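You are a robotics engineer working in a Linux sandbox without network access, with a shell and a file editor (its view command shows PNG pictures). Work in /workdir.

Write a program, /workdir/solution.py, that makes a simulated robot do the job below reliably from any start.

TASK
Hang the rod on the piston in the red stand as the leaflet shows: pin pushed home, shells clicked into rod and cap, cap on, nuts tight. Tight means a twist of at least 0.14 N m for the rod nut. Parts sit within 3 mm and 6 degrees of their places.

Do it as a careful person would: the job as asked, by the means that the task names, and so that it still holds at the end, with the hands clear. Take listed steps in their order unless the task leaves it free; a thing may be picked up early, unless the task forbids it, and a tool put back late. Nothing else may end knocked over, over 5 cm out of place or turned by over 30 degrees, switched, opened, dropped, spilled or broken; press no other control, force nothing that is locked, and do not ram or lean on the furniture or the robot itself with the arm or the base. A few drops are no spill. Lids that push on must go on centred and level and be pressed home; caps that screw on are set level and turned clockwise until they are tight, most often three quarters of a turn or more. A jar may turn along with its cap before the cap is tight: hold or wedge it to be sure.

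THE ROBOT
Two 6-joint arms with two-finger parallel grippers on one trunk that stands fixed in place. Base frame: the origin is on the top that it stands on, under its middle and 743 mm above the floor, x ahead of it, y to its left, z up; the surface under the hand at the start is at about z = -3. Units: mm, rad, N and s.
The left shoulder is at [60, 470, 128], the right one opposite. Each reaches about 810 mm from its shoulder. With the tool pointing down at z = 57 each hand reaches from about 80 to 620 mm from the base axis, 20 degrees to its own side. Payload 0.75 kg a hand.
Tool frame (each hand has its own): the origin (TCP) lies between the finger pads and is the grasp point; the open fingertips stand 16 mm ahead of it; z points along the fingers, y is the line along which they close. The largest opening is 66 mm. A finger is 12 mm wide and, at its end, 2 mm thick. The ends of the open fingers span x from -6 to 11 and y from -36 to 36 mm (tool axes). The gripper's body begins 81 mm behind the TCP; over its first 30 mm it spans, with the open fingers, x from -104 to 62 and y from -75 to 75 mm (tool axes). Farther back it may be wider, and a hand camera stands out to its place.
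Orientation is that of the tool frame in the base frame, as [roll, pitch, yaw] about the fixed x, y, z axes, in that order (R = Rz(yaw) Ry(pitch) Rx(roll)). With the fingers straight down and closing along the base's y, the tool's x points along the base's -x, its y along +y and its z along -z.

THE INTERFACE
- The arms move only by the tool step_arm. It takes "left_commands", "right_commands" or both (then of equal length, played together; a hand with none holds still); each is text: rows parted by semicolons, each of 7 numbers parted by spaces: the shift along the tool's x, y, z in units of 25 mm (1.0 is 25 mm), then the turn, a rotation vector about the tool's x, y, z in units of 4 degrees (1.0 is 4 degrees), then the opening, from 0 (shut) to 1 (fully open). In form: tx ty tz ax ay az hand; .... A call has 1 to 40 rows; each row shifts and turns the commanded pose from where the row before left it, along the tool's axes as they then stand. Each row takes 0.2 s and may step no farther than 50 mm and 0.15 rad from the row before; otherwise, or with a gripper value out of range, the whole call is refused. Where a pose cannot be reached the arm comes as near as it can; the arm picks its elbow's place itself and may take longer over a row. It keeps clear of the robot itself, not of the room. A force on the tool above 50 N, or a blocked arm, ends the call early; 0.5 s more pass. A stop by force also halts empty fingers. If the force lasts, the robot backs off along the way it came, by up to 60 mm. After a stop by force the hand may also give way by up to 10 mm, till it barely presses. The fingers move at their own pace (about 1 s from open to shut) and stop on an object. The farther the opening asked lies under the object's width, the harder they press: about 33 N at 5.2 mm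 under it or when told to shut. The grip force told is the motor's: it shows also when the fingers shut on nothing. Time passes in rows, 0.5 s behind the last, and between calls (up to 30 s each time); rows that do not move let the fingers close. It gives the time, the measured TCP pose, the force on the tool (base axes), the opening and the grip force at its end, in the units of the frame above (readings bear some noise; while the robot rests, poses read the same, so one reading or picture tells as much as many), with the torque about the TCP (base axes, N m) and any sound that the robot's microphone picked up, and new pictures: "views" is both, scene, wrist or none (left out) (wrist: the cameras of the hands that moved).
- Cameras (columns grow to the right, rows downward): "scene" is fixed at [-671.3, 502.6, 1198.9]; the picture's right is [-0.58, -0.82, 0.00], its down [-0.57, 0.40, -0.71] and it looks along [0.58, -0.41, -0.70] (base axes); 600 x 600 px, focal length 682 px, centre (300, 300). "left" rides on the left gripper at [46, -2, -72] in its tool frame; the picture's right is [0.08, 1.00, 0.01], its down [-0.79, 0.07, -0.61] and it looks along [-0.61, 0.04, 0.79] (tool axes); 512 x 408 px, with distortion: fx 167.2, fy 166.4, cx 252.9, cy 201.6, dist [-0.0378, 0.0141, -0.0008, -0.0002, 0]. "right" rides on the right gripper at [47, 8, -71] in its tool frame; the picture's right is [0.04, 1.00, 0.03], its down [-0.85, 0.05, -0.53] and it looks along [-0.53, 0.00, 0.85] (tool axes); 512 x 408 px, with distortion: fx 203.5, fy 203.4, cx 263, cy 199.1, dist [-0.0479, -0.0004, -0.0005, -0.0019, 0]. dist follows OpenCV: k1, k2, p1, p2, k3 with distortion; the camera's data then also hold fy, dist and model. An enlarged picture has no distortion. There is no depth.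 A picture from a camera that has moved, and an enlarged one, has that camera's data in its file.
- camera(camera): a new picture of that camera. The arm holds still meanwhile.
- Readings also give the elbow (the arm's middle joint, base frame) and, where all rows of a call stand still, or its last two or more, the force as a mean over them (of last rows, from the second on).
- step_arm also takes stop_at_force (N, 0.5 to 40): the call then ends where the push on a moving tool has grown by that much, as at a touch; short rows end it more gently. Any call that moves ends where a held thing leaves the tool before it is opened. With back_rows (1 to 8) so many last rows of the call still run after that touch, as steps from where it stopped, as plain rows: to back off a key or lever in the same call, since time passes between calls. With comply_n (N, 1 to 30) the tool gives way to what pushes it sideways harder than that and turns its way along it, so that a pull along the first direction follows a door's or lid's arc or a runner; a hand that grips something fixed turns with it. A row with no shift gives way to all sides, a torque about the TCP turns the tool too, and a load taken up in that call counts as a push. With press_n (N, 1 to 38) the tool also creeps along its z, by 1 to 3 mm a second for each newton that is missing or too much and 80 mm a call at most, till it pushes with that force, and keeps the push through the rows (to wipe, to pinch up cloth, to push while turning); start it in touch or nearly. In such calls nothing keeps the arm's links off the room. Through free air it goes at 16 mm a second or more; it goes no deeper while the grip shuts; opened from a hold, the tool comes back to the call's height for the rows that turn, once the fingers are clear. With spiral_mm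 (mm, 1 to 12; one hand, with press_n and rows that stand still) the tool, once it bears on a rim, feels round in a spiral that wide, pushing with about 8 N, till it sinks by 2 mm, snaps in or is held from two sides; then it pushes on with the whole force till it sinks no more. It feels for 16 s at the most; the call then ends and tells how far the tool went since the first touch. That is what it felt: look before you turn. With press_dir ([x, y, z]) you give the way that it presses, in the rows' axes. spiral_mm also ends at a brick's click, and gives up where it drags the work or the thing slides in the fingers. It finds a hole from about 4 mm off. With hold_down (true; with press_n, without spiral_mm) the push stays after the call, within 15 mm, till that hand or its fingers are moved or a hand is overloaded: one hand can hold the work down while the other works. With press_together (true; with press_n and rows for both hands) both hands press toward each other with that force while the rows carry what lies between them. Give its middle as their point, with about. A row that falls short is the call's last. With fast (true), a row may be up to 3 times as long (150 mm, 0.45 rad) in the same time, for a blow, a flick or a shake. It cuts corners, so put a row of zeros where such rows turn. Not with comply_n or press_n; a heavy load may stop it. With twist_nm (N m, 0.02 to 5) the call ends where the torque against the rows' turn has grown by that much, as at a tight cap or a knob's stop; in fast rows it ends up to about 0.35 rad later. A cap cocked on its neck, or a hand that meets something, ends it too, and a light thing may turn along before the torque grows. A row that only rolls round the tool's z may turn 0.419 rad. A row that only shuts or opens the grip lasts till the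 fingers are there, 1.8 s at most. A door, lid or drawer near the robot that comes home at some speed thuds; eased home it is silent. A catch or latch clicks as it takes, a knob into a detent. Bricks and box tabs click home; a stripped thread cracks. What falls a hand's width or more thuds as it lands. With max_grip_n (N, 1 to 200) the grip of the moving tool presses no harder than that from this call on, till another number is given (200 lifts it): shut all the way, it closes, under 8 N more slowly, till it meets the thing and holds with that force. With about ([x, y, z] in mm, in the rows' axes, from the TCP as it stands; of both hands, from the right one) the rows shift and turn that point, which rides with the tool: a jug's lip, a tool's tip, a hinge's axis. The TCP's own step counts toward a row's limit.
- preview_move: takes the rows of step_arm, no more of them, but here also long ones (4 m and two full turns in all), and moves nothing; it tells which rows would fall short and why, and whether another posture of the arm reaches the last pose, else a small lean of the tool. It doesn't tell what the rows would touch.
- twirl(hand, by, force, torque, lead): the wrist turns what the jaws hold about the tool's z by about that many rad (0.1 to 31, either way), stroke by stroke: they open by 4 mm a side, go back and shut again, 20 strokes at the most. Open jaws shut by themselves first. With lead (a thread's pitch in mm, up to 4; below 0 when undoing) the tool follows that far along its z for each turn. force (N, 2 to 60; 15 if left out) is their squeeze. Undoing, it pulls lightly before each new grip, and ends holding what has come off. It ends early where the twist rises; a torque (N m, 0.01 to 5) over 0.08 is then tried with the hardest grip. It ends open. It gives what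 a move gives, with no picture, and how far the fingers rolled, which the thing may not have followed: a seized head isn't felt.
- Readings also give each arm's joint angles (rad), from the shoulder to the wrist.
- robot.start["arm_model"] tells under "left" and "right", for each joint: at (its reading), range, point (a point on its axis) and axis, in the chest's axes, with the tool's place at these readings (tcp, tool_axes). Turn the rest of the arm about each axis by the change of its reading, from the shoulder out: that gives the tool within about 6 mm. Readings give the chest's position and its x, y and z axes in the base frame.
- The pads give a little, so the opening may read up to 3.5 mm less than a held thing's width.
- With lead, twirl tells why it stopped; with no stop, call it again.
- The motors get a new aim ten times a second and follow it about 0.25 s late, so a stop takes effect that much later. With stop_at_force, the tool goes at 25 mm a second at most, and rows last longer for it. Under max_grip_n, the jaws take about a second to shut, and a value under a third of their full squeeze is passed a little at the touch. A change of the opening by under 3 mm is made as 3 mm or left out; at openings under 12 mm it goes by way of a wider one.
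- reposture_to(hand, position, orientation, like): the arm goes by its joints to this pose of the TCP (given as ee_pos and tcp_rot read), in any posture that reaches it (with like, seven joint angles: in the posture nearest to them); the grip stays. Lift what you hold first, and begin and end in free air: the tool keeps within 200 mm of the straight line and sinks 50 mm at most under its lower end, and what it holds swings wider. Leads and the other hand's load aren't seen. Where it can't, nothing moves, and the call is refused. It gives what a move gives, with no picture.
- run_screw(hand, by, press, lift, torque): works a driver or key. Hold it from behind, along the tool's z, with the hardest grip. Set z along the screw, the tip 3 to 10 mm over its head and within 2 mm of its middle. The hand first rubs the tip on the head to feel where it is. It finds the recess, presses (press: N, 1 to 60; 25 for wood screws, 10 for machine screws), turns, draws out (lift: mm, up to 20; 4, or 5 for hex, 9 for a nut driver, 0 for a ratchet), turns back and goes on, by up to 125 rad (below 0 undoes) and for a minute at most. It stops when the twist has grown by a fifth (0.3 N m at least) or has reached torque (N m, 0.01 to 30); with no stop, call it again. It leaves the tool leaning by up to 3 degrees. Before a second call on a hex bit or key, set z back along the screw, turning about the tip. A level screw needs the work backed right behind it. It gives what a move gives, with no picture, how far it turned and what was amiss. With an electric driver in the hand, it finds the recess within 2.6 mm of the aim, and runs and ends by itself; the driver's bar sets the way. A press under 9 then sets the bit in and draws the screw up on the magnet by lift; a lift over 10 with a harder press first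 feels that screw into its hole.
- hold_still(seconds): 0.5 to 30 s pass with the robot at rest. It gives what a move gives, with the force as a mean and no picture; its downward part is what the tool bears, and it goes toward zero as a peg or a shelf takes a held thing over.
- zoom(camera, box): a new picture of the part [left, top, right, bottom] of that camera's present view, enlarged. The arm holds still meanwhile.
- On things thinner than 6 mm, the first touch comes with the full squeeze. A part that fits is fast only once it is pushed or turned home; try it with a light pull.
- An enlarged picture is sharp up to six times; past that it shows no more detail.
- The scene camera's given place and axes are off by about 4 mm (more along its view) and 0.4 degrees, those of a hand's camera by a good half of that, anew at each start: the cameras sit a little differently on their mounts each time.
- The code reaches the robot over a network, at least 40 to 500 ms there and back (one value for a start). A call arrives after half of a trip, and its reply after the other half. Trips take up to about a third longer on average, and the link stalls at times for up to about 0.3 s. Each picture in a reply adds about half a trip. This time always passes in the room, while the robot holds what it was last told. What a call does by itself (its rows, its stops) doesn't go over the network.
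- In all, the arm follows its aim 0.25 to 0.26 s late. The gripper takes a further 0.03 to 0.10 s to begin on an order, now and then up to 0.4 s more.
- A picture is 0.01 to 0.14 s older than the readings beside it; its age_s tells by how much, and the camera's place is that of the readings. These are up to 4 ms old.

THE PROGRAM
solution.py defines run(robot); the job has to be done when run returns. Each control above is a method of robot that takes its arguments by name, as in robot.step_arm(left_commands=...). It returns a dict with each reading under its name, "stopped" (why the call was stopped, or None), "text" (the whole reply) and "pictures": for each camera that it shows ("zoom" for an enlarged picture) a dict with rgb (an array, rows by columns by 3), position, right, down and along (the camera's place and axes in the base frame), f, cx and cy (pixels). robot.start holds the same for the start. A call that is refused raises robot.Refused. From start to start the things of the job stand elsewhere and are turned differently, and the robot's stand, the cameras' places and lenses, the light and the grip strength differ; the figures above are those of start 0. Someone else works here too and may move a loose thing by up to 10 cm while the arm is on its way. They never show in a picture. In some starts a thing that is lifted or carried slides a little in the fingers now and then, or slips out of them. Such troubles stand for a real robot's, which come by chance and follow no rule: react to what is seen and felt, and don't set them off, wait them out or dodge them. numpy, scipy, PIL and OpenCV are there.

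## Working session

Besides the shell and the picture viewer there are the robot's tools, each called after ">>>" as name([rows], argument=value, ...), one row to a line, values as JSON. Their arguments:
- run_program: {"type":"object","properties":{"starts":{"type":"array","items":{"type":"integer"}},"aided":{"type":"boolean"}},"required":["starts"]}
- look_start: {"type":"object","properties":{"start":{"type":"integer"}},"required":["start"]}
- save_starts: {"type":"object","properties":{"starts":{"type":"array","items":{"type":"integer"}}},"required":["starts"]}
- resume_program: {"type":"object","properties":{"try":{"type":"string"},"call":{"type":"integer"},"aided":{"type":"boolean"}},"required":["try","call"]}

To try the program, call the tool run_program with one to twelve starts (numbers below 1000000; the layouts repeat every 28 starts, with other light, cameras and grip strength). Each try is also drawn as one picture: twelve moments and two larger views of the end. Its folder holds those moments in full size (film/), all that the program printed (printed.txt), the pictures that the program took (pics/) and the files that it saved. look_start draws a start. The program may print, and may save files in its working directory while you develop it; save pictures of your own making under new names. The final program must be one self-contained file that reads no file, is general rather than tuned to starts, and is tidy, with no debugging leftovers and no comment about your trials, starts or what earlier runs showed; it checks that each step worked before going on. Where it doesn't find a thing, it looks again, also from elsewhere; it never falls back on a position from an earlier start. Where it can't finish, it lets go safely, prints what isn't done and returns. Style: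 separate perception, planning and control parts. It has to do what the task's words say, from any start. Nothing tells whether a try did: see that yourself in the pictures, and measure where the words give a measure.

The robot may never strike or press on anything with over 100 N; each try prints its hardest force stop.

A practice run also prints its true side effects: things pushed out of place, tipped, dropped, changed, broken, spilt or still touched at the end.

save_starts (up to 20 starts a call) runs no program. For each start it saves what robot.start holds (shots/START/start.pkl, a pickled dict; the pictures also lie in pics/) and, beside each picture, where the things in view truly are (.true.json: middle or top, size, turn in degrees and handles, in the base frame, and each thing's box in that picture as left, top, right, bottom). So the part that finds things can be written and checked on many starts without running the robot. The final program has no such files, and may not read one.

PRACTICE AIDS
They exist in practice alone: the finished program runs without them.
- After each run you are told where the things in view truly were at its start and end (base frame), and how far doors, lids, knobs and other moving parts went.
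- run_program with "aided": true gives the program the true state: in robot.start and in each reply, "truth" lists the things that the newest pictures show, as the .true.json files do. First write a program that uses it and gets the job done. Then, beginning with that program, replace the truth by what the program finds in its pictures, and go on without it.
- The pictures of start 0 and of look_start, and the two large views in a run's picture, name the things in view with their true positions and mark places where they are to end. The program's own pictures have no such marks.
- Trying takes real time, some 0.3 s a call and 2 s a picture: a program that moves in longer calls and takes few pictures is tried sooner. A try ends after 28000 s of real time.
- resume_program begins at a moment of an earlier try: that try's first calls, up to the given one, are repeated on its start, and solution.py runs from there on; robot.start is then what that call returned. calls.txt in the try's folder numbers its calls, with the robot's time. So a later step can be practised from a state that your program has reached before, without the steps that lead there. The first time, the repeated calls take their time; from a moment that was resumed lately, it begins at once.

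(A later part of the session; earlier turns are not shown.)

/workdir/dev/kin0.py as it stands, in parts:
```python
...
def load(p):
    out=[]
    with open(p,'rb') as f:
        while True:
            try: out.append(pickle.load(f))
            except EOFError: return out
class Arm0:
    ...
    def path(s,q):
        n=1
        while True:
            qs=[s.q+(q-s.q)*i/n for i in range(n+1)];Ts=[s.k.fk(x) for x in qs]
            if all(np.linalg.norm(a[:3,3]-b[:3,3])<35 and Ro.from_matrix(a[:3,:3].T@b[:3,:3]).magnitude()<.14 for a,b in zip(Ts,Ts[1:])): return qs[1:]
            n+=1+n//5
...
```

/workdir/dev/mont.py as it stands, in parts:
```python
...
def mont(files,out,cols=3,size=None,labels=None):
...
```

View /workdir/view/a.png

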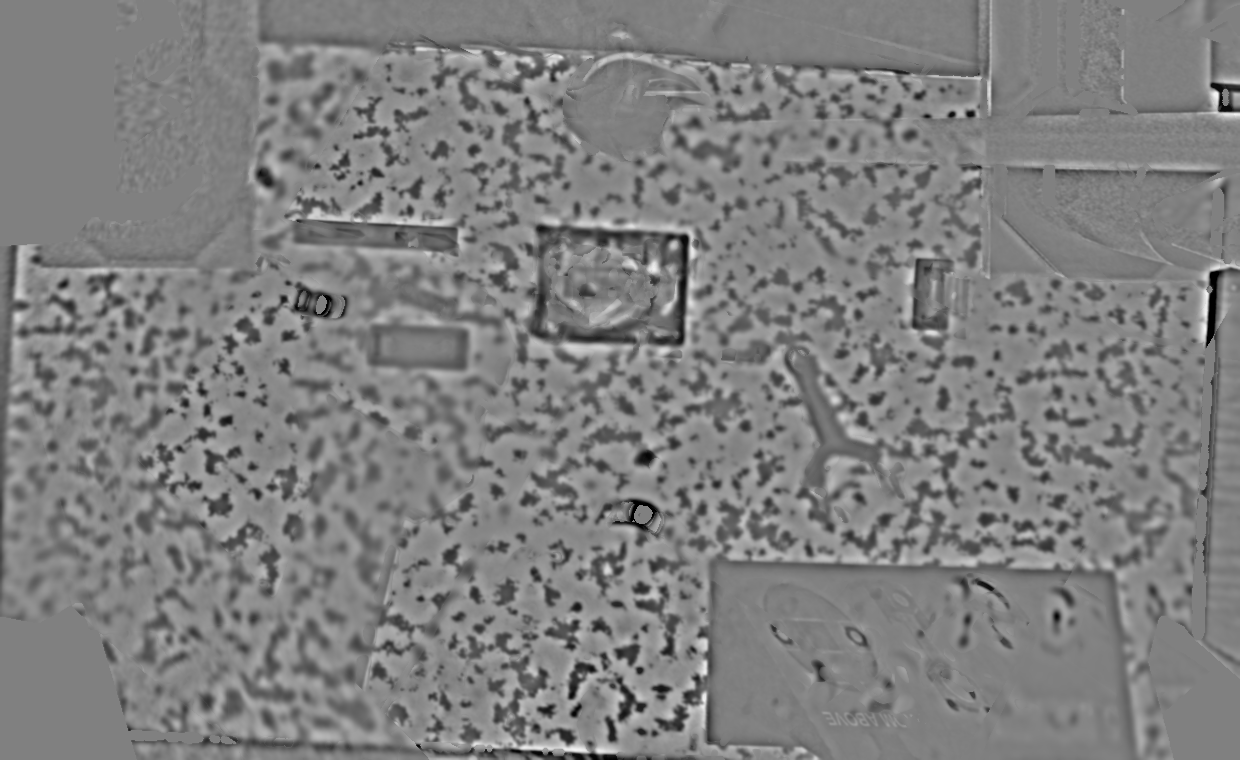

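```bash
cd /workdir && ls && wc -l src/*.py dev/*.py
```

```text
dev
pics
runs
shots
solution.py
src
start0
view
   91 src/00_head.py
  200 src/10_view.py
   80 src/20_kinematics.py
   69 src/21_calibration.py
   28 dev/col0.py
   15 dev/e1.py
   54 dev/e2.py
   76 dev/kin0.py
  446 dev/lib.py
   57 dev/loc0.py
   14 dev/mont.py
   18 dev/ov.py
   12 dev/t1.py
   11 dev/t2.py
   20 dev/t3.py
   26 dev/t4.py
   32 dev/t5.py
   42 dev/t6.py
 1291 total
```

```bash
cd /workdir && cat src/00_head.py src/10_view.py
```

```text
"""Hangs a connecting rod on a piston: rod, pin, shells, cap and nuts.

PERCEPTION  locates the cameras on the bench's own speckle and fits edge models of the parts.
PLANNING    holds the arms' kinematics, their calibration, clearances and the choice of grasps.
CONTROL     drives the soft joints and carries out the leaflet's steps, checking each one.

Lengths are in mm and angles in rad. Poses are 4 x 4 matrices in the base frame.
"""
import itertools

import cv2
import numpy as np
from scipy.optimize import least_squares
from scipy.spatial import ConvexHull
from scipy.spatial.transform import Rotation

HANDS = ('left', 'right')
EX, EY, EZ = np.eye(3)
DEG = np.pi / 180


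class Failed(Exception):
    """A step did not work out."""


def rot(axis, angle):
    """Rotation matrix about the x (0), y (1) or z (2) axis."""
    c, s = np.cos(angle), np.sin(angle)
    i, j = (axis + 1) % 3, (axis + 2) % 3
    R = np.eye(3)
    R[i, i], R[i, j], R[j, i], R[j, j] = c, -s, s, c
    return R


def pose(R=None, p=(0, 0, 0)):
    T = np.eye(4)
    if R is not None:
        T[:3, :3] = R
    T[:3, 3] = p
    return T


def shift(p):
    return pose(None, p)


def turn(axis, angle):
    return pose(rot(axis, angle))


def inv(T):
    return pose(T[:3, :3].T, -T[:3, :3].T @ T[:3, 3])


def apply(T, points):
    return np.asarray(points, float) @ T[:3, :3].T + T[:3, 3]


def twist(x):
    """Pose from a shift and a rotation vector."""
    return pose(cv2.Rodrigues(np.array(x[3:6], float))[0], x[:3])


def untwist(T):
    return np.r_[T[:3, 3], Rotation.from_matrix(T[:3, :3]).as_rotvec()]


def gap(A, B):
    """Distance and angle between two poses."""
    x = untwist(inv(A) @ B)
    return norm(x[:3]), norm(x[3:])


def norm(v):
    return np.linalg.norm(v, axis=-1)


def unit(v):
    v = np.asarray(v, float)
    return v / np.maximum(norm(v), 1e-12)[..., None]


def wrap(angle):
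    return (angle + np.pi) % (2 * np.pi) - np.pi


def frame(z, y, p=(0, 0, 0)):
    """Pose with the given z axis and its y axis as near to y as can be."""
    z = unit(z)
    x = unit(np.cross(y, z))
    return pose(np.column_stack([x, np.cross(z, x), z]), p)
# ======================================================================================
# PERCEPTION
# ======================================================================================

class View:
    """A picture as an ideal pinhole camera sees it, with the best known pose of that camera."""

    def __init__(self, picture, T=None):
        self.rgb = picture['rgb']
        self.K = np.array([[picture['f'], 0, picture['cx'] - 0.5],
                           [0, picture.get('fy', picture['f']), picture['cy'] - 0.5], [0, 0, 1]])
        self.dist = np.array(picture.get('dist', np.zeros(5)), float)
        self.size = self.rgb.shape[1::-1]
        if self.dist.any():
            maps = cv2.initUndistortRectifyMap(self.K, self.dist, None, self.K, self.size, cv2.CV_32F)
            self.rgb = cv2.remap(self.rgb, *maps, cv2.INTER_CUBIC)
        u, _, vt = np.linalg.svd(np.array([picture['right'], picture['down'], picture['along']]).T)
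        self.told = pose(u @ vt, picture['position'])
        self.T = self.told if T is None else T
        self.blockers = []

    def project(self, points, T=None):
        local = apply(inv(self.T if T is None else T), points)
        return local[..., :2] / np.maximum(local[..., 2:], 1) * np.diag(self.K)[:2] + self.K[:2, 2]

    def holds(self, uv, margin=0):
        return np.all((uv >= margin) & (uv <= np.array(self.size) - 1 - margin), axis=-1)

    def rays(self, uv):
        """Directions of pixels in the camera's own axes."""
        xy = (np.asarray(uv, float) - self.K[:2, 2]) / np.diag(self.K)[:2]
        return np.concatenate([xy, np.ones_like(xy[..., :1])], axis=-1)

    def hit(self, uv, z, T=None):
        """Where pixels meet the level plane at height z."""
        T = self.T if T is None else T
        d = self.rays(uv) @ T[:3, :3].T
        return T[:3, 3] + d * (z - T[2, 3]) / np.minimum(d[..., 2:], -1e-3)

    def pixel_size(self, points):
        return np.maximum((points - self.T[:3, 3]) @ self.T[:3, 2], 1) / self.K[0, 0]

    def box(self, points, most=6):
        """Zoom box round some points, in the pixels of the camera's raw picture."""
        size = np.array(self.size)
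        uv = np.clip(self.project(points), 0, size)
        uv = cv2.projectPoints(self.rays(uv), np.zeros(3), np.zeros(3), self.K, self.dist)[0][:, 0]
        half = size / 2 * np.clip((np.ptp(uv, axis=0) / size).max(), 1 / most, 0.9)
        middle = np.clip((uv.min(0) + uv.max(0)) / 2, half, size - half)
        return [int(round(v)) for v in (*(middle - half), *(middle + half))]

    def logs(self):
        return np.log(self.rgb.astype(np.float32) + 12)


def blur(image, sigma):
    return cv2.GaussianBlur(image.astype(np.float32), (0, 0), sigma)


def grow(mask, radius):
    """Dilates a mask, or erodes it when the radius is negative."""
    kernel = cv2.getStructuringElement(cv2.MORPH_ELLIPSE, (2 * abs(radius) + 1,) * 2)
    return (cv2.dilate if radius > 0 else cv2.erode)(mask.astype(np.uint8), kernel) > 0


def match_patches(a, b, half, radius, step, least=0.6):
    """Pairs of (column, row) where a patch of image a is found again in image b."""
    full = [cv2.boxFilter((m != 0).astype(np.float32), -1, (2 * half + 1,) * 2) for m in (a, b)]
    wanted = np.zeros(a.shape, bool)
    wanted[half:-half:step, half:-half:step] = True
    wanted &= (full[0] > 0.8) & (full[1] > (0.7 if radius < half else -1))
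    wide = half + radius
    padded = np.pad(b, wide)
    pairs = []
    for i, j in np.argwhere(wanted):
        patch = a[i - half:i + half + 1, j - half:j + half + 1]
        if patch.std() < 0.012:
            continue
        score = cv2.matchTemplate(padded[i:i + 2 * wide + 1, j:j + 2 * wide + 1], patch, cv2.TM_CCORR_NORMED)
        _, peak, _, (u, v) = cv2.minMaxLoc(np.where(score < 0.999, score, 0))
        if peak < least or min(u, v) == 0 or max(u, v) == 2 * radius:
            continue
        c = score[v - 1:v + 2, u - 1:u + 2].tolist()
        uu, vv = c[1][0] + c[1][2] - 2 * peak, c[0][1] + c[2][1] - 2 * peak
        uv = (c[0][0] + c[2][2] - c[0][2] - c[2][0]) / 4
        du, dv = (c[1][2] - c[1][0]) / 2, (c[2][1] - c[0][1]) / 2
        det = uu * vv - uv * uv
        if det > 0.12 * (uu + vv) ** 2:
            pairs.append([j, i, j + u - radius - (vv * du - uv * dv) / det,
                          i + v - radius - (uu * dv - uv * du) / det])
    return np.array(pairs).reshape(-1, 2, 2)


class Bench:
    """A map of the chipped paint on the bench top, 1 mm a pixel, on which cameras find themselves."""

    CORNER = np.array([-100., -620.])
    SIZE = (760, 1240)

    def __init__(self):
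        self.z = 0.
        self.views = []
        self.speckle = None

    def points(self, pixels):
        xy = np.asarray(pixels, float) + self.CORNER
        return np.concatenate([xy, np.full_like(xy[..., :1], self.z)], axis=-1)

    def flatten(self, view, image, height=0., T=None):
        """An image of the view as seen from straight above, exact at a height over the bench."""
        plane = np.array([[1, 0, self.CORNER[0]], [0, 1, self.CORNER[1]], [0, 0, self.z + height], [0, 0, 1]])
        H = view.K @ inv(view.T if T is None else T)[:3] @ plane
        return cv2.warpPerspective(image, H, self.SIZE, flags=cv2.INTER_LINEAR | cv2.WARP_INVERSE_MAP)

    def coarseness(self, view, points):
        """How many mm of the bench one pixel of the view covers at these points."""
        sight = points - view.T[:3, 3]
        ahead = np.maximum(sight @ view.T[:3, 2], 1e-3) / norm(sight)
        return np.where(ahead > 0.45, view.pixel_size(points) * norm(sight) / np.abs(sight[..., 2]), 99)

    def sharpness(self, view):
        """Weight of the view at each pixel of the map; zero where it does not show the bench well."""
        grid = np.stack(np.meshgrid(*[np.arange(4.5, n, 10) for n in self.SIZE]), axis=-1)
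        coarse = cv2.resize(self.coarseness(view, self.points(grid)).astype(np.float32), self.SIZE)
        inside = self.flatten(view, np.ones(view.rgb.shape[:2], np.float32)) > 0.99
        return (inside & (coarse < 4)) / (1 + coarse ** 2)

    def pattern(self, view):
        """The view's share of the map: how much bluer each spot is than its surroundings."""
        logs = blur(view.logs(), 0.7)
        tint = self.flatten(view, logs[..., 2] - logs[..., 0])
        light = self.flatten(view, logs[..., 1])
        ok = self.sharpness(view) > 0
        if ok.sum() < 1000:
            return np.zeros_like(tint)
        paint = ok & (tint >= np.percentile(tint[ok], 80))
        ok = grow(ok & (light > np.median(light[paint]) - 0.8) & (tint > np.median(tint[paint]) - 0.7), -3)
        detail = tint - blur(tint * ok, 6) / (blur(ok, 6) + 1e-3)
        return np.clip(blur(detail * ok, 0.8), -0.15, 0.15) * ok

    def redraw(self):
        """Merges the map's views, trusting each where it agrees with the others."""
        patterns = [self.pattern(v) for v in self.views]
        weights = [self.sharpness(v) * (p != 0) for v, p in zip(self.views, patterns)]
        total = sum(w * p for w, p in zip(weights, patterns))
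        for w, p in zip(weights, patterns):
            rest = total - w * p
            agreement = blur(p * rest, 4) / np.sqrt(blur(p * p, 4) * blur(rest * rest, 4) + 1e-10)
            w *= 0.02 + np.clip(2.5 * agreement - 1.25, 0, 1)
        self.speckle = sum(w * p for w, p in zip(weights, patterns)) / (sum(weights) + np.float32(1e-9))

    def locate(self, view, doubt):
        """Corrects the view's pose, which may be off by doubt mm on the bench.

        Returns the square root of the information on that pose, or None without a match.
        """
        before, fit = view.T, None
        stages = [(2, 12, int(doubt / 2) + 1, 11, 5.), (1, 15, 5, 22, 1.5), (1, 13, 2, 15, 0.7)]
        for scale, half, radius, step, tolerance in stages if doubt > 20 else stages[::2]:
            images = [m[::scale, ::scale] for m in (self.pattern(view), self.speckle)]
            pairs = match_patches(*images, half, radius, step, 0.6 if scale == 1 else 0.45) * scale
            if len(pairs) >= 12:
                agree = cv2.findHomography(pairs[:, 0], pairs[:, 1], cv2.RANSAC, tolerance, maxIters=8000)[1]
                pairs = pairs[agree.ravel() > 0]
            if len(pairs) < 12:
                view.T = before
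                return None
            seen, points = view.project(self.points(pairs[:, 0])), self.points(pairs[:, 1])
            noise = np.hypot(0.25, 0.2 / view.pixel_size(points))[:, None]
            fit = least_squares(lambda x: ((view.project(points, view.T @ twist(x)) - seen) / noise).ravel(),
                                np.zeros(6), loss='soft_l1', x_scale=np.repeat([1, 0.005], 3))
            view.T = view.T @ twist(fit.x)
        return np.linalg.cholesky(fit.jac.T @ fit.jac + 1e-6 * np.eye(6)).T

    def adjust(self, fixed):
        """Makes all views agree. The first few share one camera, which may only tilt."""
        patterns = [self.pattern(v) for v in self.views]
        links = []
        for i, j in itertools.combinations(range(len(self.views)), 2):
            pairs = match_patches(patterns[i], patterns[j], 14, 3, 28, 0.75) if j >= fixed else []
            if len(pairs) >= 4:
                ends = [(self.views[n], self.points(pairs[:, k])) for k, n in enumerate((i, j))]
                noise = 0.1 * np.sqrt(1 + sum(self.coarseness(v, p) ** 2 for v, p in ends))
                links.append((i, j, *[v.project(p) for v, p in ends], noise[:, None]))

        def poses(x):
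            eye = shift(self.views[0].T[:3, 3])
            tilt = eye @ twist(np.r_[0, 0, 0, x[:2] * 0.007, 0]) @ inv(eye)
            steps = x[2:].reshape(-1, 6) * np.repeat([3, 0.01], 3)
            return ([tilt @ v.T for v in self.views[:fixed]]
                    + [v.T @ twist(s) for v, s in zip(self.views[fixed:], steps)])

        def residuals(x):
            T, V = poses(x), self.views
            return np.concatenate([x] + [((V[i].hit(a, self.z, T[i]) - V[j].hit(b, self.z, T[j]))[:, :2] / s).ravel()
                                         for i, j, a, b, s in links])

        start = np.zeros(2 + 6 * (len(self.views) - fixed))
        for view, T in zip(self.views, poses(least_squares(residuals, start, loss='soft_l1', max_nfev=20).x)):
            view.T = T
```

```bash
cd /workdir && cat src/20_kinematics.py src/21_calibration.py dev/kin0.py dev/e2.py dev/t6.py dev/build.sh dev/mont.py
```

```text
# ======================================================================================
# PLANNING
# ======================================================================================

class Kinematics:
    """One arm as its motors know it. The left arm's angles are mirrored to match the right's."""

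    FLANGE = np.array([[0, 0, 1], [0, 1, 0], [-1, 0, 0.]])

    def __init__(self, hand, start):
        model = start['arm_model'][hand]
        points = np.array(model['point'])
        self.hand = hand
        self.sign = np.array([-1, 1, 1, -1, 1, -1.]) if hand == 'left' else np.ones(6)
        self.shoulder = points[1] + start['chest position']
        upper = points[3] - points[1]
        self.upper = norm(upper)
        self.fore = norm(points[5] - points[3])
        self.reach = norm(model['tcp'] - points[5])
        heading = rot(2, model['at'][0] * self.sign[0])[:, 0]
        self.crank = np.arctan2(upper @ heading, upper[2]) - model['at'][1]
        self.low, self.high = np.delete(model['range'], 2, axis=0).T

    def chain(self, q):
        """The tool's pose, and a point on each joint's axis with that axis."""
        R1 = rot(2, q[0])
        elbow = self.shoulder + R1 @ rot(1, q[1] + self.crank)[:, 2] * self.upper
        R3 = R1 @ rot(1, q[1] + q[2] - np.pi / 2)
        wrist = elbow + R3[:, 0] * self.fore
        R4 = R3 @ rot(0, q[3])
        R5 = R4 @ rot(1, q[4])
        T = pose(R5 @ rot(0, q[5]) @ self.FLANGE, wrist + R5[:, 0] * self.reach)
        points = np.array([self.shoulder, self.shoulder, elbow, wrist, wrist, wrist])
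        return T, points, np.array([EZ, R1[:, 1], R1[:, 1], R3[:, 0], R4[:, 1], R5[:, 0]])

    def fk(self, q):
        return self.chain(q)[0]

    def jacobian(self, q):
        T, points, axes = self.chain(q)
        return np.vstack([np.cross(axes, T[:3, 3] - points).T, axes.T])

    def gravity(self, q):
        """Rough torques (N m) of the arm's own weight."""
        T, points, axes = self.chain(q)
        links = ((0.79, points[1] + (points[2] - points[1]) * 0.87, 2),
                 (0.73, points[2] + (points[3] - points[2]) * 0.62, 3),
                 (0.95, points[3] + T[:3, 2] * 85 - T[:3, 0] * 8, 6))
        torque = np.zeros(6)
        for mass, centre, n in links:
            lever = (centre - points[:n]) * mass * 9.81e-3
            torque[:n] += lever[:, 0] * axes[:n, 1] - lever[:, 1] * axes[:n, 0]
        return torque

    def ik(self, T):
        """Joint angles for a tool pose (elbow up, wrist bent down), or None when too far."""
        w = T[:3, 3] - self.reach * T[:3, 2] - self.shoulder
        a, b, d = self.upper, self.fore, norm(w)
        if not 60 < d < a + b - 0.5:
            return None
        q1 = np.arctan2(w[1], w[0])
        q2 = (np.arctan2(np.hypot(w[0], w[1]), w[2]) - self.crank
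              - np.arccos((a * a + d * d - b * b) / (2 * a * d)))
        q3 = np.arccos((d * d - a * a - b * b) / (2 * a * b)) + self.crank
        M = (rot(2, q1) @ rot(1, q2 + q3 - np.pi / 2)).T @ T[:3, :3] @ self.FLANGE.T
        return np.array([q1, q2, q3, np.arctan2(M[1, 0], -M[2, 0]),
                         np.arccos(np.clip(M[0, 0], -1, 1)), np.arctan2(M[0, 1], M[0, 2])])

    def read(self, reply):
        """Joint angles from a reply; the finer position reading sharpens the rounded angles."""
        q = np.delete(reply[self.hand + '_joint angles'], 2) * self.sign
        T, F = self.read_pose(reply), self.fk(q)
        error = np.r_[T[:3, 3] - F[:3, 3], untwist(pose(T[:3, :3] @ F[:3, :3].T))[3:]]
        weight = np.repeat([0.012, 1], 3)
        A = np.vstack([self.jacobian(q) * weight[:, None], np.eye(6)])
        return q + np.linalg.lstsq(A, np.r_[error * weight, np.zeros(6)], rcond=None)[0]

    def read_pose(self, reply):
        R = Rotation.from_euler('xyz', reply[self.hand + '_tcp_rot']).as_matrix()
        return pose(R, reply[self.hand + '_ee_pos'])
class Calibration:
    """Where an arm's hand and camera truly are for given joint readings, learnt from located pictures."""

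    # Expected sizes of: joint offsets, joint gains, bending per N m, the camera's seat (shift, turn).
    SPREAD = np.r_[[0.015] * 3, [0.05] * 3, [0.003] * 6, [0.003] * 3, [0.01] * 3, [2.] * 3, [0.005] * 3]
    # Scatter of the joints that the model cannot explain.
    PLAY = np.array([0.0006, 0.0005, 0.0005, 0.001, 0.001, 0.001])

    def __init__(self, kinematics, seat):
        self.kin = kinematics
        self.told_seat = seat
        self.x = np.zeros(len(self.SPREAD))
        self.samples = []

    def error(self, q, x=None):
        p = (self.x if x is None else x) * self.SPREAD
        return p[:6] + p[6:12] * q + p[12:18] * self.kin.gravity(q)

    def seat(self, x=None):
        """The camera's pose in the tool's frame."""
        return self.told_seat @ twist(((self.x if x is None else x) * self.SPREAD)[18:])

    def tool(self, q, x=None):
        return self.kin.fk(q + self.error(q, x))

    def reading(self, T):
        """The joint readings at which the tool truly has this pose, or None."""
        true = self.kin.ik(T)
        return None if true is None else true - self.error(true - self.error(true))

    def add(self, q, camera, information):
        T = self.kin.fk(q)
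        axes = (T @ self.told_seat)[:3, :3].T
        J = self.kin.jacobian(q) * self.PLAY
        J = np.vstack([axes @ (J[:3] + np.cross(J[3:].T, T[:3, :3] @ self.told_seat[:3, 3]).T), axes @ J[3:]])
        scatter = J @ J.T + 4 * np.linalg.inv(information.T @ information) + np.diag(np.repeat([0.1, 3e-4], 3) ** 2)
        self.samples.append((q, camera, np.linalg.inv(np.linalg.cholesky(scatter))))

    def residuals(self, x, remap=lambda T: T):
        seat = self.seat(x)
        return np.concatenate([x] + [w @ untwist(inv(self.tool(q, x) @ seat) @ remap(T)) for q, T, w in self.samples])

    def fit(self):
        self.x = least_squares(self.residuals, self.x, loss='soft_l1', f_scale=3, max_nfev=12).x


def tie_bench_to_arms(bench, calibrations):
    """Shifts, turns and scales the bench map so that it suits both arms' kinematics."""
    spread = np.array([10, 10, 10, 0.01, 0.01])
    n = len(Calibration.SPREAD)

    def remap(g):
        dx, dy, dz, yaw, growth = g * spread
        origin = np.array([200, 0, bench.z])
        return lambda T: (pose(rot(2, yaw), origin + [dx, dy, dz])
                          @ pose(T[:3, :3], (T[:3, 3] - origin) * (1 + growth)))

    def residuals(x):
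        return np.concatenate([x[:5]] + [c.residuals(p, remap(x[:5]))
                                         for c, p in zip(calibrations, x[5:].reshape(-1, n))])

    x = least_squares(residuals, np.concatenate([np.zeros(5)] + [c.x for c in calibrations]),
                      loss='soft_l1', f_scale=3, max_nfev=25).x
    move = remap(x[:5])
    for view in bench.views:
        view.T = move(view.T)
    for c, p in zip(calibrations, x[5:].reshape(-1, n)):
        c.x, c.samples = p, [(q, move(T), w) for q, T, w in c.samples]
    bench.z += x[2] * spread[2]
import numpy as np, pickle
from scipy.spatial.transform import Rotation as Ro
def rot(ax,a):
    c,s=np.cos(a),np.sin(a)
    return np.array({0:[[1,0,0],[0,c,-s],[0,s,c]],1:[[c,0,s],[0,1,0],[-s,0,c]],2:[[c,-s,0],[s,c,0],[0,0,1]]}[ax],float)
def pose(R=np.eye(3),p=(0,0,0)):
    T=np.eye(4);T[:3,:3]=R;T[:3,3]=p;return T
def inv(T): return pose(T[:3,:3].T,-T[:3,:3].T@T[:3,3])
def unit(v): v=np.asarray(v,float);return v/np.linalg.norm(v)
def wrap(a): return (a+np.pi)%(2*np.pi)-np.pi
def T_of(r,h): return pose(Ro.from_euler('xyz',r[h+'_tcp_rot']).as_matrix(),r[h+'_ee_pos'])
R0=np.array([[0,0,1],[0,1,0],[-1,0,0.]])
LO=np.array([-3.054,-1.815,0.035,-3.054,-1.8326,-3.054]);HI=np.array([3.054,1.2217,3.1067,3.054,2.199,3.054])
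class Kin:
    def __init__(s,h):
        s.h=h;s.base=np.array([60,470 if h=='left' else -470,128.]);s.sg=np.array([-1,1,1,-1,1,-1.]) if h=='left' else np.ones(6)
    def q_of(s,r): return np.delete(r[s.h+'_joint angles'],2)*s.sg
    def chain(s,q):
        R1=rot(2,q[0]);R2=R1@rot(1,q[1]);e=s.base+R2@[59.55,0,300];R3=R2@rot(1,q[2]-np.pi/2);w=e+R3[:,0]*300
        R4=R3@rot(0,q[3]);R5=R4@rot(1,q[4]);R6=R5@rot(0,q[5])
        T=pose(R6@R0,w+R6[:,0]*199.74)
        return T,np.array([s.base,s.base,e,w,w,w]),np.array([R1[:,2],R1[:,1],R1[:,1],R3[:,0],R4[:,1],R5[:,0]])
    def fk(s,q): return s.chain(q)[0]
    def jac(s,q):
        T,P,A=s.chain(q);return np.vstack([np.cross(A,T[:3,3]-P).T,A.T])
    def ik(s,T,flip=False):
        w=T[:3,3]-199.74*T[:3,2]-s.base;a=np.hypot(59.55,300);r=np.hypot(w[0],w[1]);d=np.hypot(r,w[2])
        if d>a+300-2: return None
        q1=np.arctan2(w[1],w[0]);off=np.arctan2(59.55,300)
        q2=np.arctan2(r,w[2])-np.arccos((a*a+d*d-9e4)/(2*a*d))-off
        q3=np.arccos((d*d-a*a-9e4)/(600*a))+off
        M=(rot(2,q1)@rot(1,q2+q3-np.pi/2)).T@T[:3,:3]@R0.T
        q5=np.arccos(np.clip(M[0,0],-1,1));q4=np.arctan2(M[1,0],-M[2,0]);q6=np.arctan2(M[0,1],M[0,2])
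        if flip: q4,q5,q6=wrap(q4+np.pi),-q5,wrap(q6+np.pi)
        q=np.array([q1,q2,q3,q4,q5,q6])
        return q if np.all(q>LO+.02) and np.all(q<HI-.02) else None
def row(A,B,g):
    D=inv(A)@B
    return ' '.join('%.6f'%x for x in [*D[:3,3]/25,*np.degrees(Ro.from_matrix(D[:3,:3]).as_rotvec())/4,g])
class Rec:
    def __init__(s,robot): s.robot=robot;s.start=robot.start;s.Refused=robot.Refused;s.f=open('log.pkl','wb');s.tag='';s.put('start',{},robot.start)
    def put(s,n,k,r): pickle.dump((n,s.tag,k,r),s.f);s.f.flush()
    def __getattr__(s,n):
        def f(**k):
            r=getattr(s.robot,n)(**k);s.put(n,k,r);return r
        return f
def load(p):
    out=[]
    with open(p,'rb') as f:
        while True:
            try: out.append(pickle.load(f))
            except EOFError: return out
class Arm0:
    def __init__(s,robot,h):
        s.robot=robot;s.h=h;s.k=Kin(h);s.r=robot.start;s.C=T_of(s.r,h);s.q=s.k.ik(s.C);s.g=1
        if s.q is None: s.q=s.k.q_of(s.r)
    def play(s,qs,**k):
        for i in range(0,len(qs),40):
            rs=[]
            for q in qs[i:i+40]:
                B=s.k.fk(q);rs.append(row(s.C,B,s.g));s.C=B;s.q=q
            s.robot.tag=(s.h,s.q.copy())
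            s.r=s.robot.step_arm(**{s.h+'_commands':';'.join(rs)},**(k if i+40>=len(qs) else {}))
            if s.r['stopped']: print('STOP',s.r['stopped'])
        return s.r
    def path(s,q):
        n=1
        while True:
            qs=[s.q+(q-s.q)*i/n for i in range(n+1)];Ts=[s.k.fk(x) for x in qs]
            if all(np.linalg.norm(a[:3,3]-b[:3,3])<35 and Ro.from_matrix(a[:3,:3].T@b[:3,:3]).magnitude()<.14 for a,b in zip(Ts,Ts[1:])): return qs[1:]
            n+=1+n//5
    def go(s,T,**k):
        q=s.k.ik(T)
        if q is None: print('unreachable');return None
        return s.play(s.path(q)+[q],**k)
def camT(p): return pose(np.array([p['right'],p['down'],p['along']]).T,p['position'])
from kin0 import Rec,row,Arm0,T_of,camT
import col0
def run(robot):
    robot=Rec(robot);tr={}
    for t in robot.start['truth']: tr.setdefault(t['name'],t)
    lf=tr['leaflet'];ps=np.array(tr['bare piston']['centre'])
    boxes=[(np.array(lf['centre']),np.radians(lf['yaw']),np.array(lf['size'])/2),(np.array([0,0,400]),0,np.array([35,35,400])),(np.array([0,0,40]),0,np.array([50,50,40])),(ps+[0,0,15],0,np.array([45,70,58]))]
    A={h:Arm0(robot,h) for h in HANDS}
    X={h:inv(T_of(robot.start,h))@camT(robot.start['pictures'][h]) for h in A}
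    for h in A:
        a=A[h];T=a.C.copy();T[2,3]=340;w=T[:2,3]-a.k.base[:2];T[:2,3]=a.k.base[:2]+unit(w)*min(norm(w),380);a.go(T)
        s=1 if h=='right' else -1
        a.play(a.path(np.array([-.5*s,-.3,1.5,0,1.9,0])))
    for x in (60,240,420):
        for y in (180,360):
            robot.tag='tile';robot.zoom(camera='scene',box=[x,y,x+180,y+180])
    for h in A:
        a=A[h];s=1 if h=='right' else -1
        for az,r,z,lean,side,roll in ((10,260,330,0,0,0),(45,330,330,-15,0,0),(70,400,330,0,0,0),(55,450,330,5,20,90),(35,400,340,15,-20,-90),(60,300,330,20,0,160),(40,200,320,-10,10,-45)):
            R=rot(2,az*s*DEG)@rot(1,-lean*DEG)@rot(0,side*s*DEG)@np.diag([-1,1,-1.])@rot(2,roll*s*DEG)
            a.go(pose(R,[60+r*np.cos(az*DEG),-470*s+s*r*np.sin(az*DEG),z]));a.play([a.q],views='wrist')
        a.play(a.path(np.array([0,-.3,1.5,0,1.9,0])))
    def view_q(arm,X,P,az,el,D):
        d=-np.array([np.cos(el)*np.cos(az),np.cos(el)*np.sin(az),np.sin(el)]);best=None
        Ra=Rotation.align_vectors([d],[unit([-.42,0,1])])[0].as_matrix()
        for roll in np.radians(np.arange(0,360,15)):
            R=Rotation.from_rotvec(d*roll).as_matrix()@Ra;T=pose(R,P-d*D-R@X[:3,3]);q=arm.k.ik(T)
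            if q is None or q[4]<.3 or abs(q[3])>2 or col0.clear(arm.k,q,boxes)<25: continue
            if min(col0.clear(arm.k,arm.q+(q-arm.q)*t,boxes) for t in np.linspace(.05,1,20))<20: continue
            c=np.abs(q-arm.q).sum()*.2+abs(q[5])*.1-.5*R[2,0]
            if best is None or c<best[0]: best=(c,q)
        return None if best is None else best[1]
    def look(h,name,P,half,az,el,D):
        a=A[h];q=view_q(a,X[h],np.array(P,float),np.radians(az),np.radians(el),D)
        if q is None:
            up=a.C.copy();up[:3,:3]=np.diag([-1,1,-1.]);up[:3,3]=[200,-150 if h=='right' else 150,210];a.go(up)
            q=view_q(a,X[h],np.array(P,float),np.radians(az),np.radians(el),D)
        if q is None: print('no view',h,name,az,el);return
        r=a.play(a.path(q)+[q,q],views='wrist');v=View(r['pictures'][h])
        robot.tag=name;robot.zoom(camera=h,box=v.box(np.array(P)+(half+12)*np.vstack([np.eye(3),-np.eye(3)])))
    for az,el,D in[(0,88,240),(0,55,230),(-20,30,210),(-60,40,230),(-100,35,230),(-130,40,220),(180,65,230)]: look('right','stand',ps+[0,0,15],60,az,el,D)
    for n,half in(('rod cap',36),('bearing shell',24),('rod nut',12)):
        for az,el,D in[(0,88,170),(-40,50,160),(-110,50,160),(-80,30,170)]: look('right',n,tr[n]['centre'],half,az,el,D)
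    for az,el,D in[(0,88,220),(0,50,200),(-70,50,200)]: look('right','nests',ps+[0,-200,-25],80,az,el,D)
    for g in (1,.6,.3,0):
        a=A['right'];a.g=g;a.play([a.q]*3,views='wrist');robot.tag='fingers';robot.zoom(camera='right',box=[128,70,384,274])
    A['right'].play(A['right'].path(np.array([0,-.3,1.5,0,1.9,0])))
    for az,el,D in[(90,60,230),(125,35,220),(60,40,230)]: look('left','stand',ps+[0,0,15],60,az,el,D)
    for az,el,D in[(0,88,200),(90,45,200),(170,55,200),(10,60,180),(-90,65,220)]: look('left','rod',tr['studded rod']['centre'],72,az,el,D)
    for az,el,D in[(0,88,170),(-90,55,170),(-160,55,170),(-20,60,160)]: look('left','pin',tr['wrist pin']['centre'],30,az,el,D)
    A['left'].play(A['left'].path(np.array([0,-.3,1.5,0,1.9,0])))
    v=View(robot.start['pictures']['scene'])
    for n,m,half in (('bare piston','stand',85),('studded rod','rod',90),('wrist pin','pin',40),('rod cap','rod cap',40),('bearing shell','bearing shell',30),('rod nut','rod nut',20)):
        robot.tag=m;robot.zoom(camera='scene',box=v.box(np.array(tr[n]['centre'])+half*np.vstack([np.eye(3),-np.eye(3)])))
import sys,time,pickle;sys.path.insert(0,'/workdir/dev')
from lib import *
from kin0 import load
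np.set_printoptions(precision=2,suppress=True,linewidth=200)
run=sys.argv[1];L=load(run+'/log.pkl');st=L[0][3];t0=time.time()
B=Bench();B.z=-5.;K={h:Kinematics(h,st) for h in HANDS}
C={h:Calibration(K[h],inv(K[h].fk(K[h].read(st)))@View(st['pictures'][h]).told) for h in HANDS}
B.views=[View(r['pictures']['zoom']) for n,t,k,r in L if n=='zoom' and t=='tile'];nf=len(B.views);B.redraw()
W=[(i,h,r) for i,(n,t,k,r) in enumerate(L) for h in HANDS if h in r['pictures'] and n!='start']
S=[]
for i,h,r in W[:14]:
    q=K[h].read(r);c=C[h];v=View(r['pictures'][h],c.tool(q)@c.seat());T0=v.T
    inf=B.locate(v,100 if not c.samples else 50)
    if inf is None: print(i,h,'fail');continue
    c.add(q,v.T,inf/5);c.fit();B.views.append(v);S.append((h,q,v,inf))
print('t',time.time()-t0)
for it in range(2):
    T0=[v.T for v in B.views];B.adjust(nf);print('adj',time.time()-t0,np.max([gap(a,v.T) for a,v in zip(T0,B.views)],0)*[1,1000])
for c in C.values(): c.samples=[]
for h,q,v,inf in S: C[h].add(q,v.T,inf)
tie_bench_to_arms(B,list(C.values()));B.redraw();print('z',B.z,'scene',untwist(inv(B.views[0].told)@B.views[0].T)*[1,1,1,57,57,57],time.time()-t0)
cv2.imwrite('view/a.png',np.clip(128+B.speckle.T*900,0,255).astype(np.uint8))
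out={};E={h:[] for h in HANDS};S2=[]
for i,h,r in W[14:]:
    q=K[h].read(r);c=C[h];v=View(r['pictures'][h],c.tool(q)@c.seat());inf=B.locate(v,15)
    if inf is None: print(i,h,'fail');continue
    Tm=v.T@inv(c.seat());T=c.tool(q);E[h].append(np.r_[Tm[:3,3]-T[:3,3],untwist(inv(T)@Tm)[3:]*1000]);out[i]=(h,v,q);S2.append((h,q,v,inf))
for h in HANDS: print(h,'pred err mean',np.mean(E[h],0),'std',np.std(E[h],0),'\n  x',C[h].x)
for h,q,v,inf in S2: C[h].add(q,v.T,inf)
B.views+=[s[2] for s in S2]
tie_bench_to_arms(B,list(C.values()));print('z',B.z,'scene',untwist(inv(B.views[0].told)@B.views[0].T)*[1,1,1,57,57,57],time.time()-t0)
for h in HANDS:
    c=C[h];e=np.array([np.r_[(T@inv(c.seat()))[:3,3]-c.tool(q)[:3,3],untwist(inv(c.tool(q)@c.seat())@T)[3:]*1000] for q,T,w in c.samples])
    print(h,'fit std',e.std(0),'chi',c.residuals(c.x)[24:].std(),'\n  x',c.x)
Z={}
for i,(n,t,k,r) in enumerate(L):
    if n=='zoom' and t!='tile':
        if k['camera']=='scene': Z.setdefault(t,[]).append(View(r['pictures']['zoom'],B.views[0].T))
        elif i-1 in out:
            v=View(r['pictures']['zoom'],out[i-1][1].T);v.full=out[i-1][1];v.reply={a:b for a,b in L[i-1][3].items() if a!='pictures'};Z.setdefault(t,[]).append(v)
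B.views=B.views[:-len(S2)]
pickle.dump((B,C,Z,st['truth']),open(run+'/geo.pkl','wb'))
#!/bin/bash
# usage: build.sh [experiment.py]  -> dev/lib.py (all of src) and solution.py (lib + optional experiment)
cd /workdir; python3 - "$@" <<'P'
import glob,sys
t='\n\n\n'.join(open(f).read().strip('\n') for f in sorted(glob.glob('src/*.py')))+'\n'
open('dev/lib.py','w').write(t)
if len(sys.argv)>1: t+='\n\nimport sys;sys.path.insert(0,"/workdir/dev")\n'+''.join(open(f).read() for f in sys.argv[1:])
open('solution.py','w').write(t)
P
import sys
from PIL import Image,ImageDraw
def mont(files,out,cols=3,size=None,labels=None):
    ims=[Image.open(f).convert('RGB') if isinstance(f,str) else (f if isinstance(f,Image.Image) else Image.fromarray(f)) for f in files]
    if size: ims=[im.resize((size,int(size*im.height/im.width)),Image.LANCZOS) for im in ims]
    w=max(i.width for i in ims);h=max(i.height for i in ims)
    W=Image.new('RGB',(w*min(cols,len(ims)),h*((len(ims)+cols-1)//cols)))
    for i,im in enumerate(ims):
        W.paste(im,(w*(i%cols),h*(i//cols)))
        lab=labels[i] if labels else (files[i].split('/')[-1] if isinstance(files[i],str) else str(i))
        ImageDraw.Draw(W).text((w*(i%cols)+3,h*(i//cols)+3),lab,fill=(255,255,0))
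    W.save(out)
if __name__=='__main__':
    mont(sys.argv[4:],sys.argv[1],int(sys.argv[2]),int(sys.argv[3]) or None)
```

```bash
cd /workdir && cat > dev/v1.py <<'E'
import sys,pickle;sys.path.insert(0,'/workdir/dev')
from lib import *
from mont import mont
B,C,Z,tr=pickle.load(open(sys.argv[1]+'/geo.pkl','rb'))
for t in tr: print({k:v for k,v in t.items() if k not in('box','boxes')})
print({k:len(v) for k,v in Z.items()})
mont([v.rgb for v in Z[sys.argv[2]]],'view/a.png',4,500)
E
python3 dev/v1.py runs/009_start15 stand | sort -u
```

```text
{'name': 'bare piston', 'centre': [151.0, -28.0, 38.0], 'size': [76.0, 76.0, 54.0], 'yaw': 178.0, 'tilt': 0, 'foot_top_z': [11.0, 65.0]}
{'name': 'bearing shell', 'centre': [178.0, -241.0, 10.0], 'size': [19.0, 46.0, 23.0], 'yaw': 135.0, 'tilt': 4, 'foot_top_z': [-2.0, 23.0]}
{'name': 'bearing shell', 'centre': [295.0, -262.0, 10.0], 'size': [19.0, 46.0, 23.0], 'yaw': -163.0, 'tilt': 0, 'foot_top_z': [-1.0, 22.0]}
{'name': 'leaflet', 'centre': [463.0, 177.0, 139.0], 'size': [443.0, 203.0, 280.0], 'yaw': -83.0, 'tilt': 0, 'foot_top_z': [-1.0, 279.0]}
{'name': 'rod cap', 'centre': [228.0, -123.0, 15.0], 'size': [21.0, 76.0, 31.0], 'yaw': 83.0, 'tilt': 0, 'foot_top_z': [-1.0, 30.0]}
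{'name': 'rod nut', 'centre': [244.0, -60.0, 5.0], 'size': [13.0, 15.0, 12.0], 'yaw': 42.0, 'tilt': 0, 'foot_top_z': [-1.0, 11.0]}
{'name': 'rod nut', 'centre': [56.0, -311.0, 5.0], 'size': [13.0, 15.0, 12.0], 'yaw': -26.0, 'tilt': 0, 'foot_top_z': [-1.0, 11.0]}
{'name': 'studded rod', 'centre': [182.0, 152.0, 10.0], 'size': [22.0, 76.0, 171.0], 'yaw': -175.0, 'tilt': 90, 'foot_top_z': [-2.0, 21.0]}
{'name': 'wrist pin', 'centre': [153.0, 292.0, 21.0], 'size': [19.0, 19.0, 60.0], 'yaw': -92.0, 'tilt': 90, 'foot_top_z': [12.0, 30.0]}
{'stand': 10, 'rod cap': 5, 'bearing shell': 5, 'rod nut': 5, 'nests': 3, 'fingers': 4, 'rod': 6, 'pin': 5}
```

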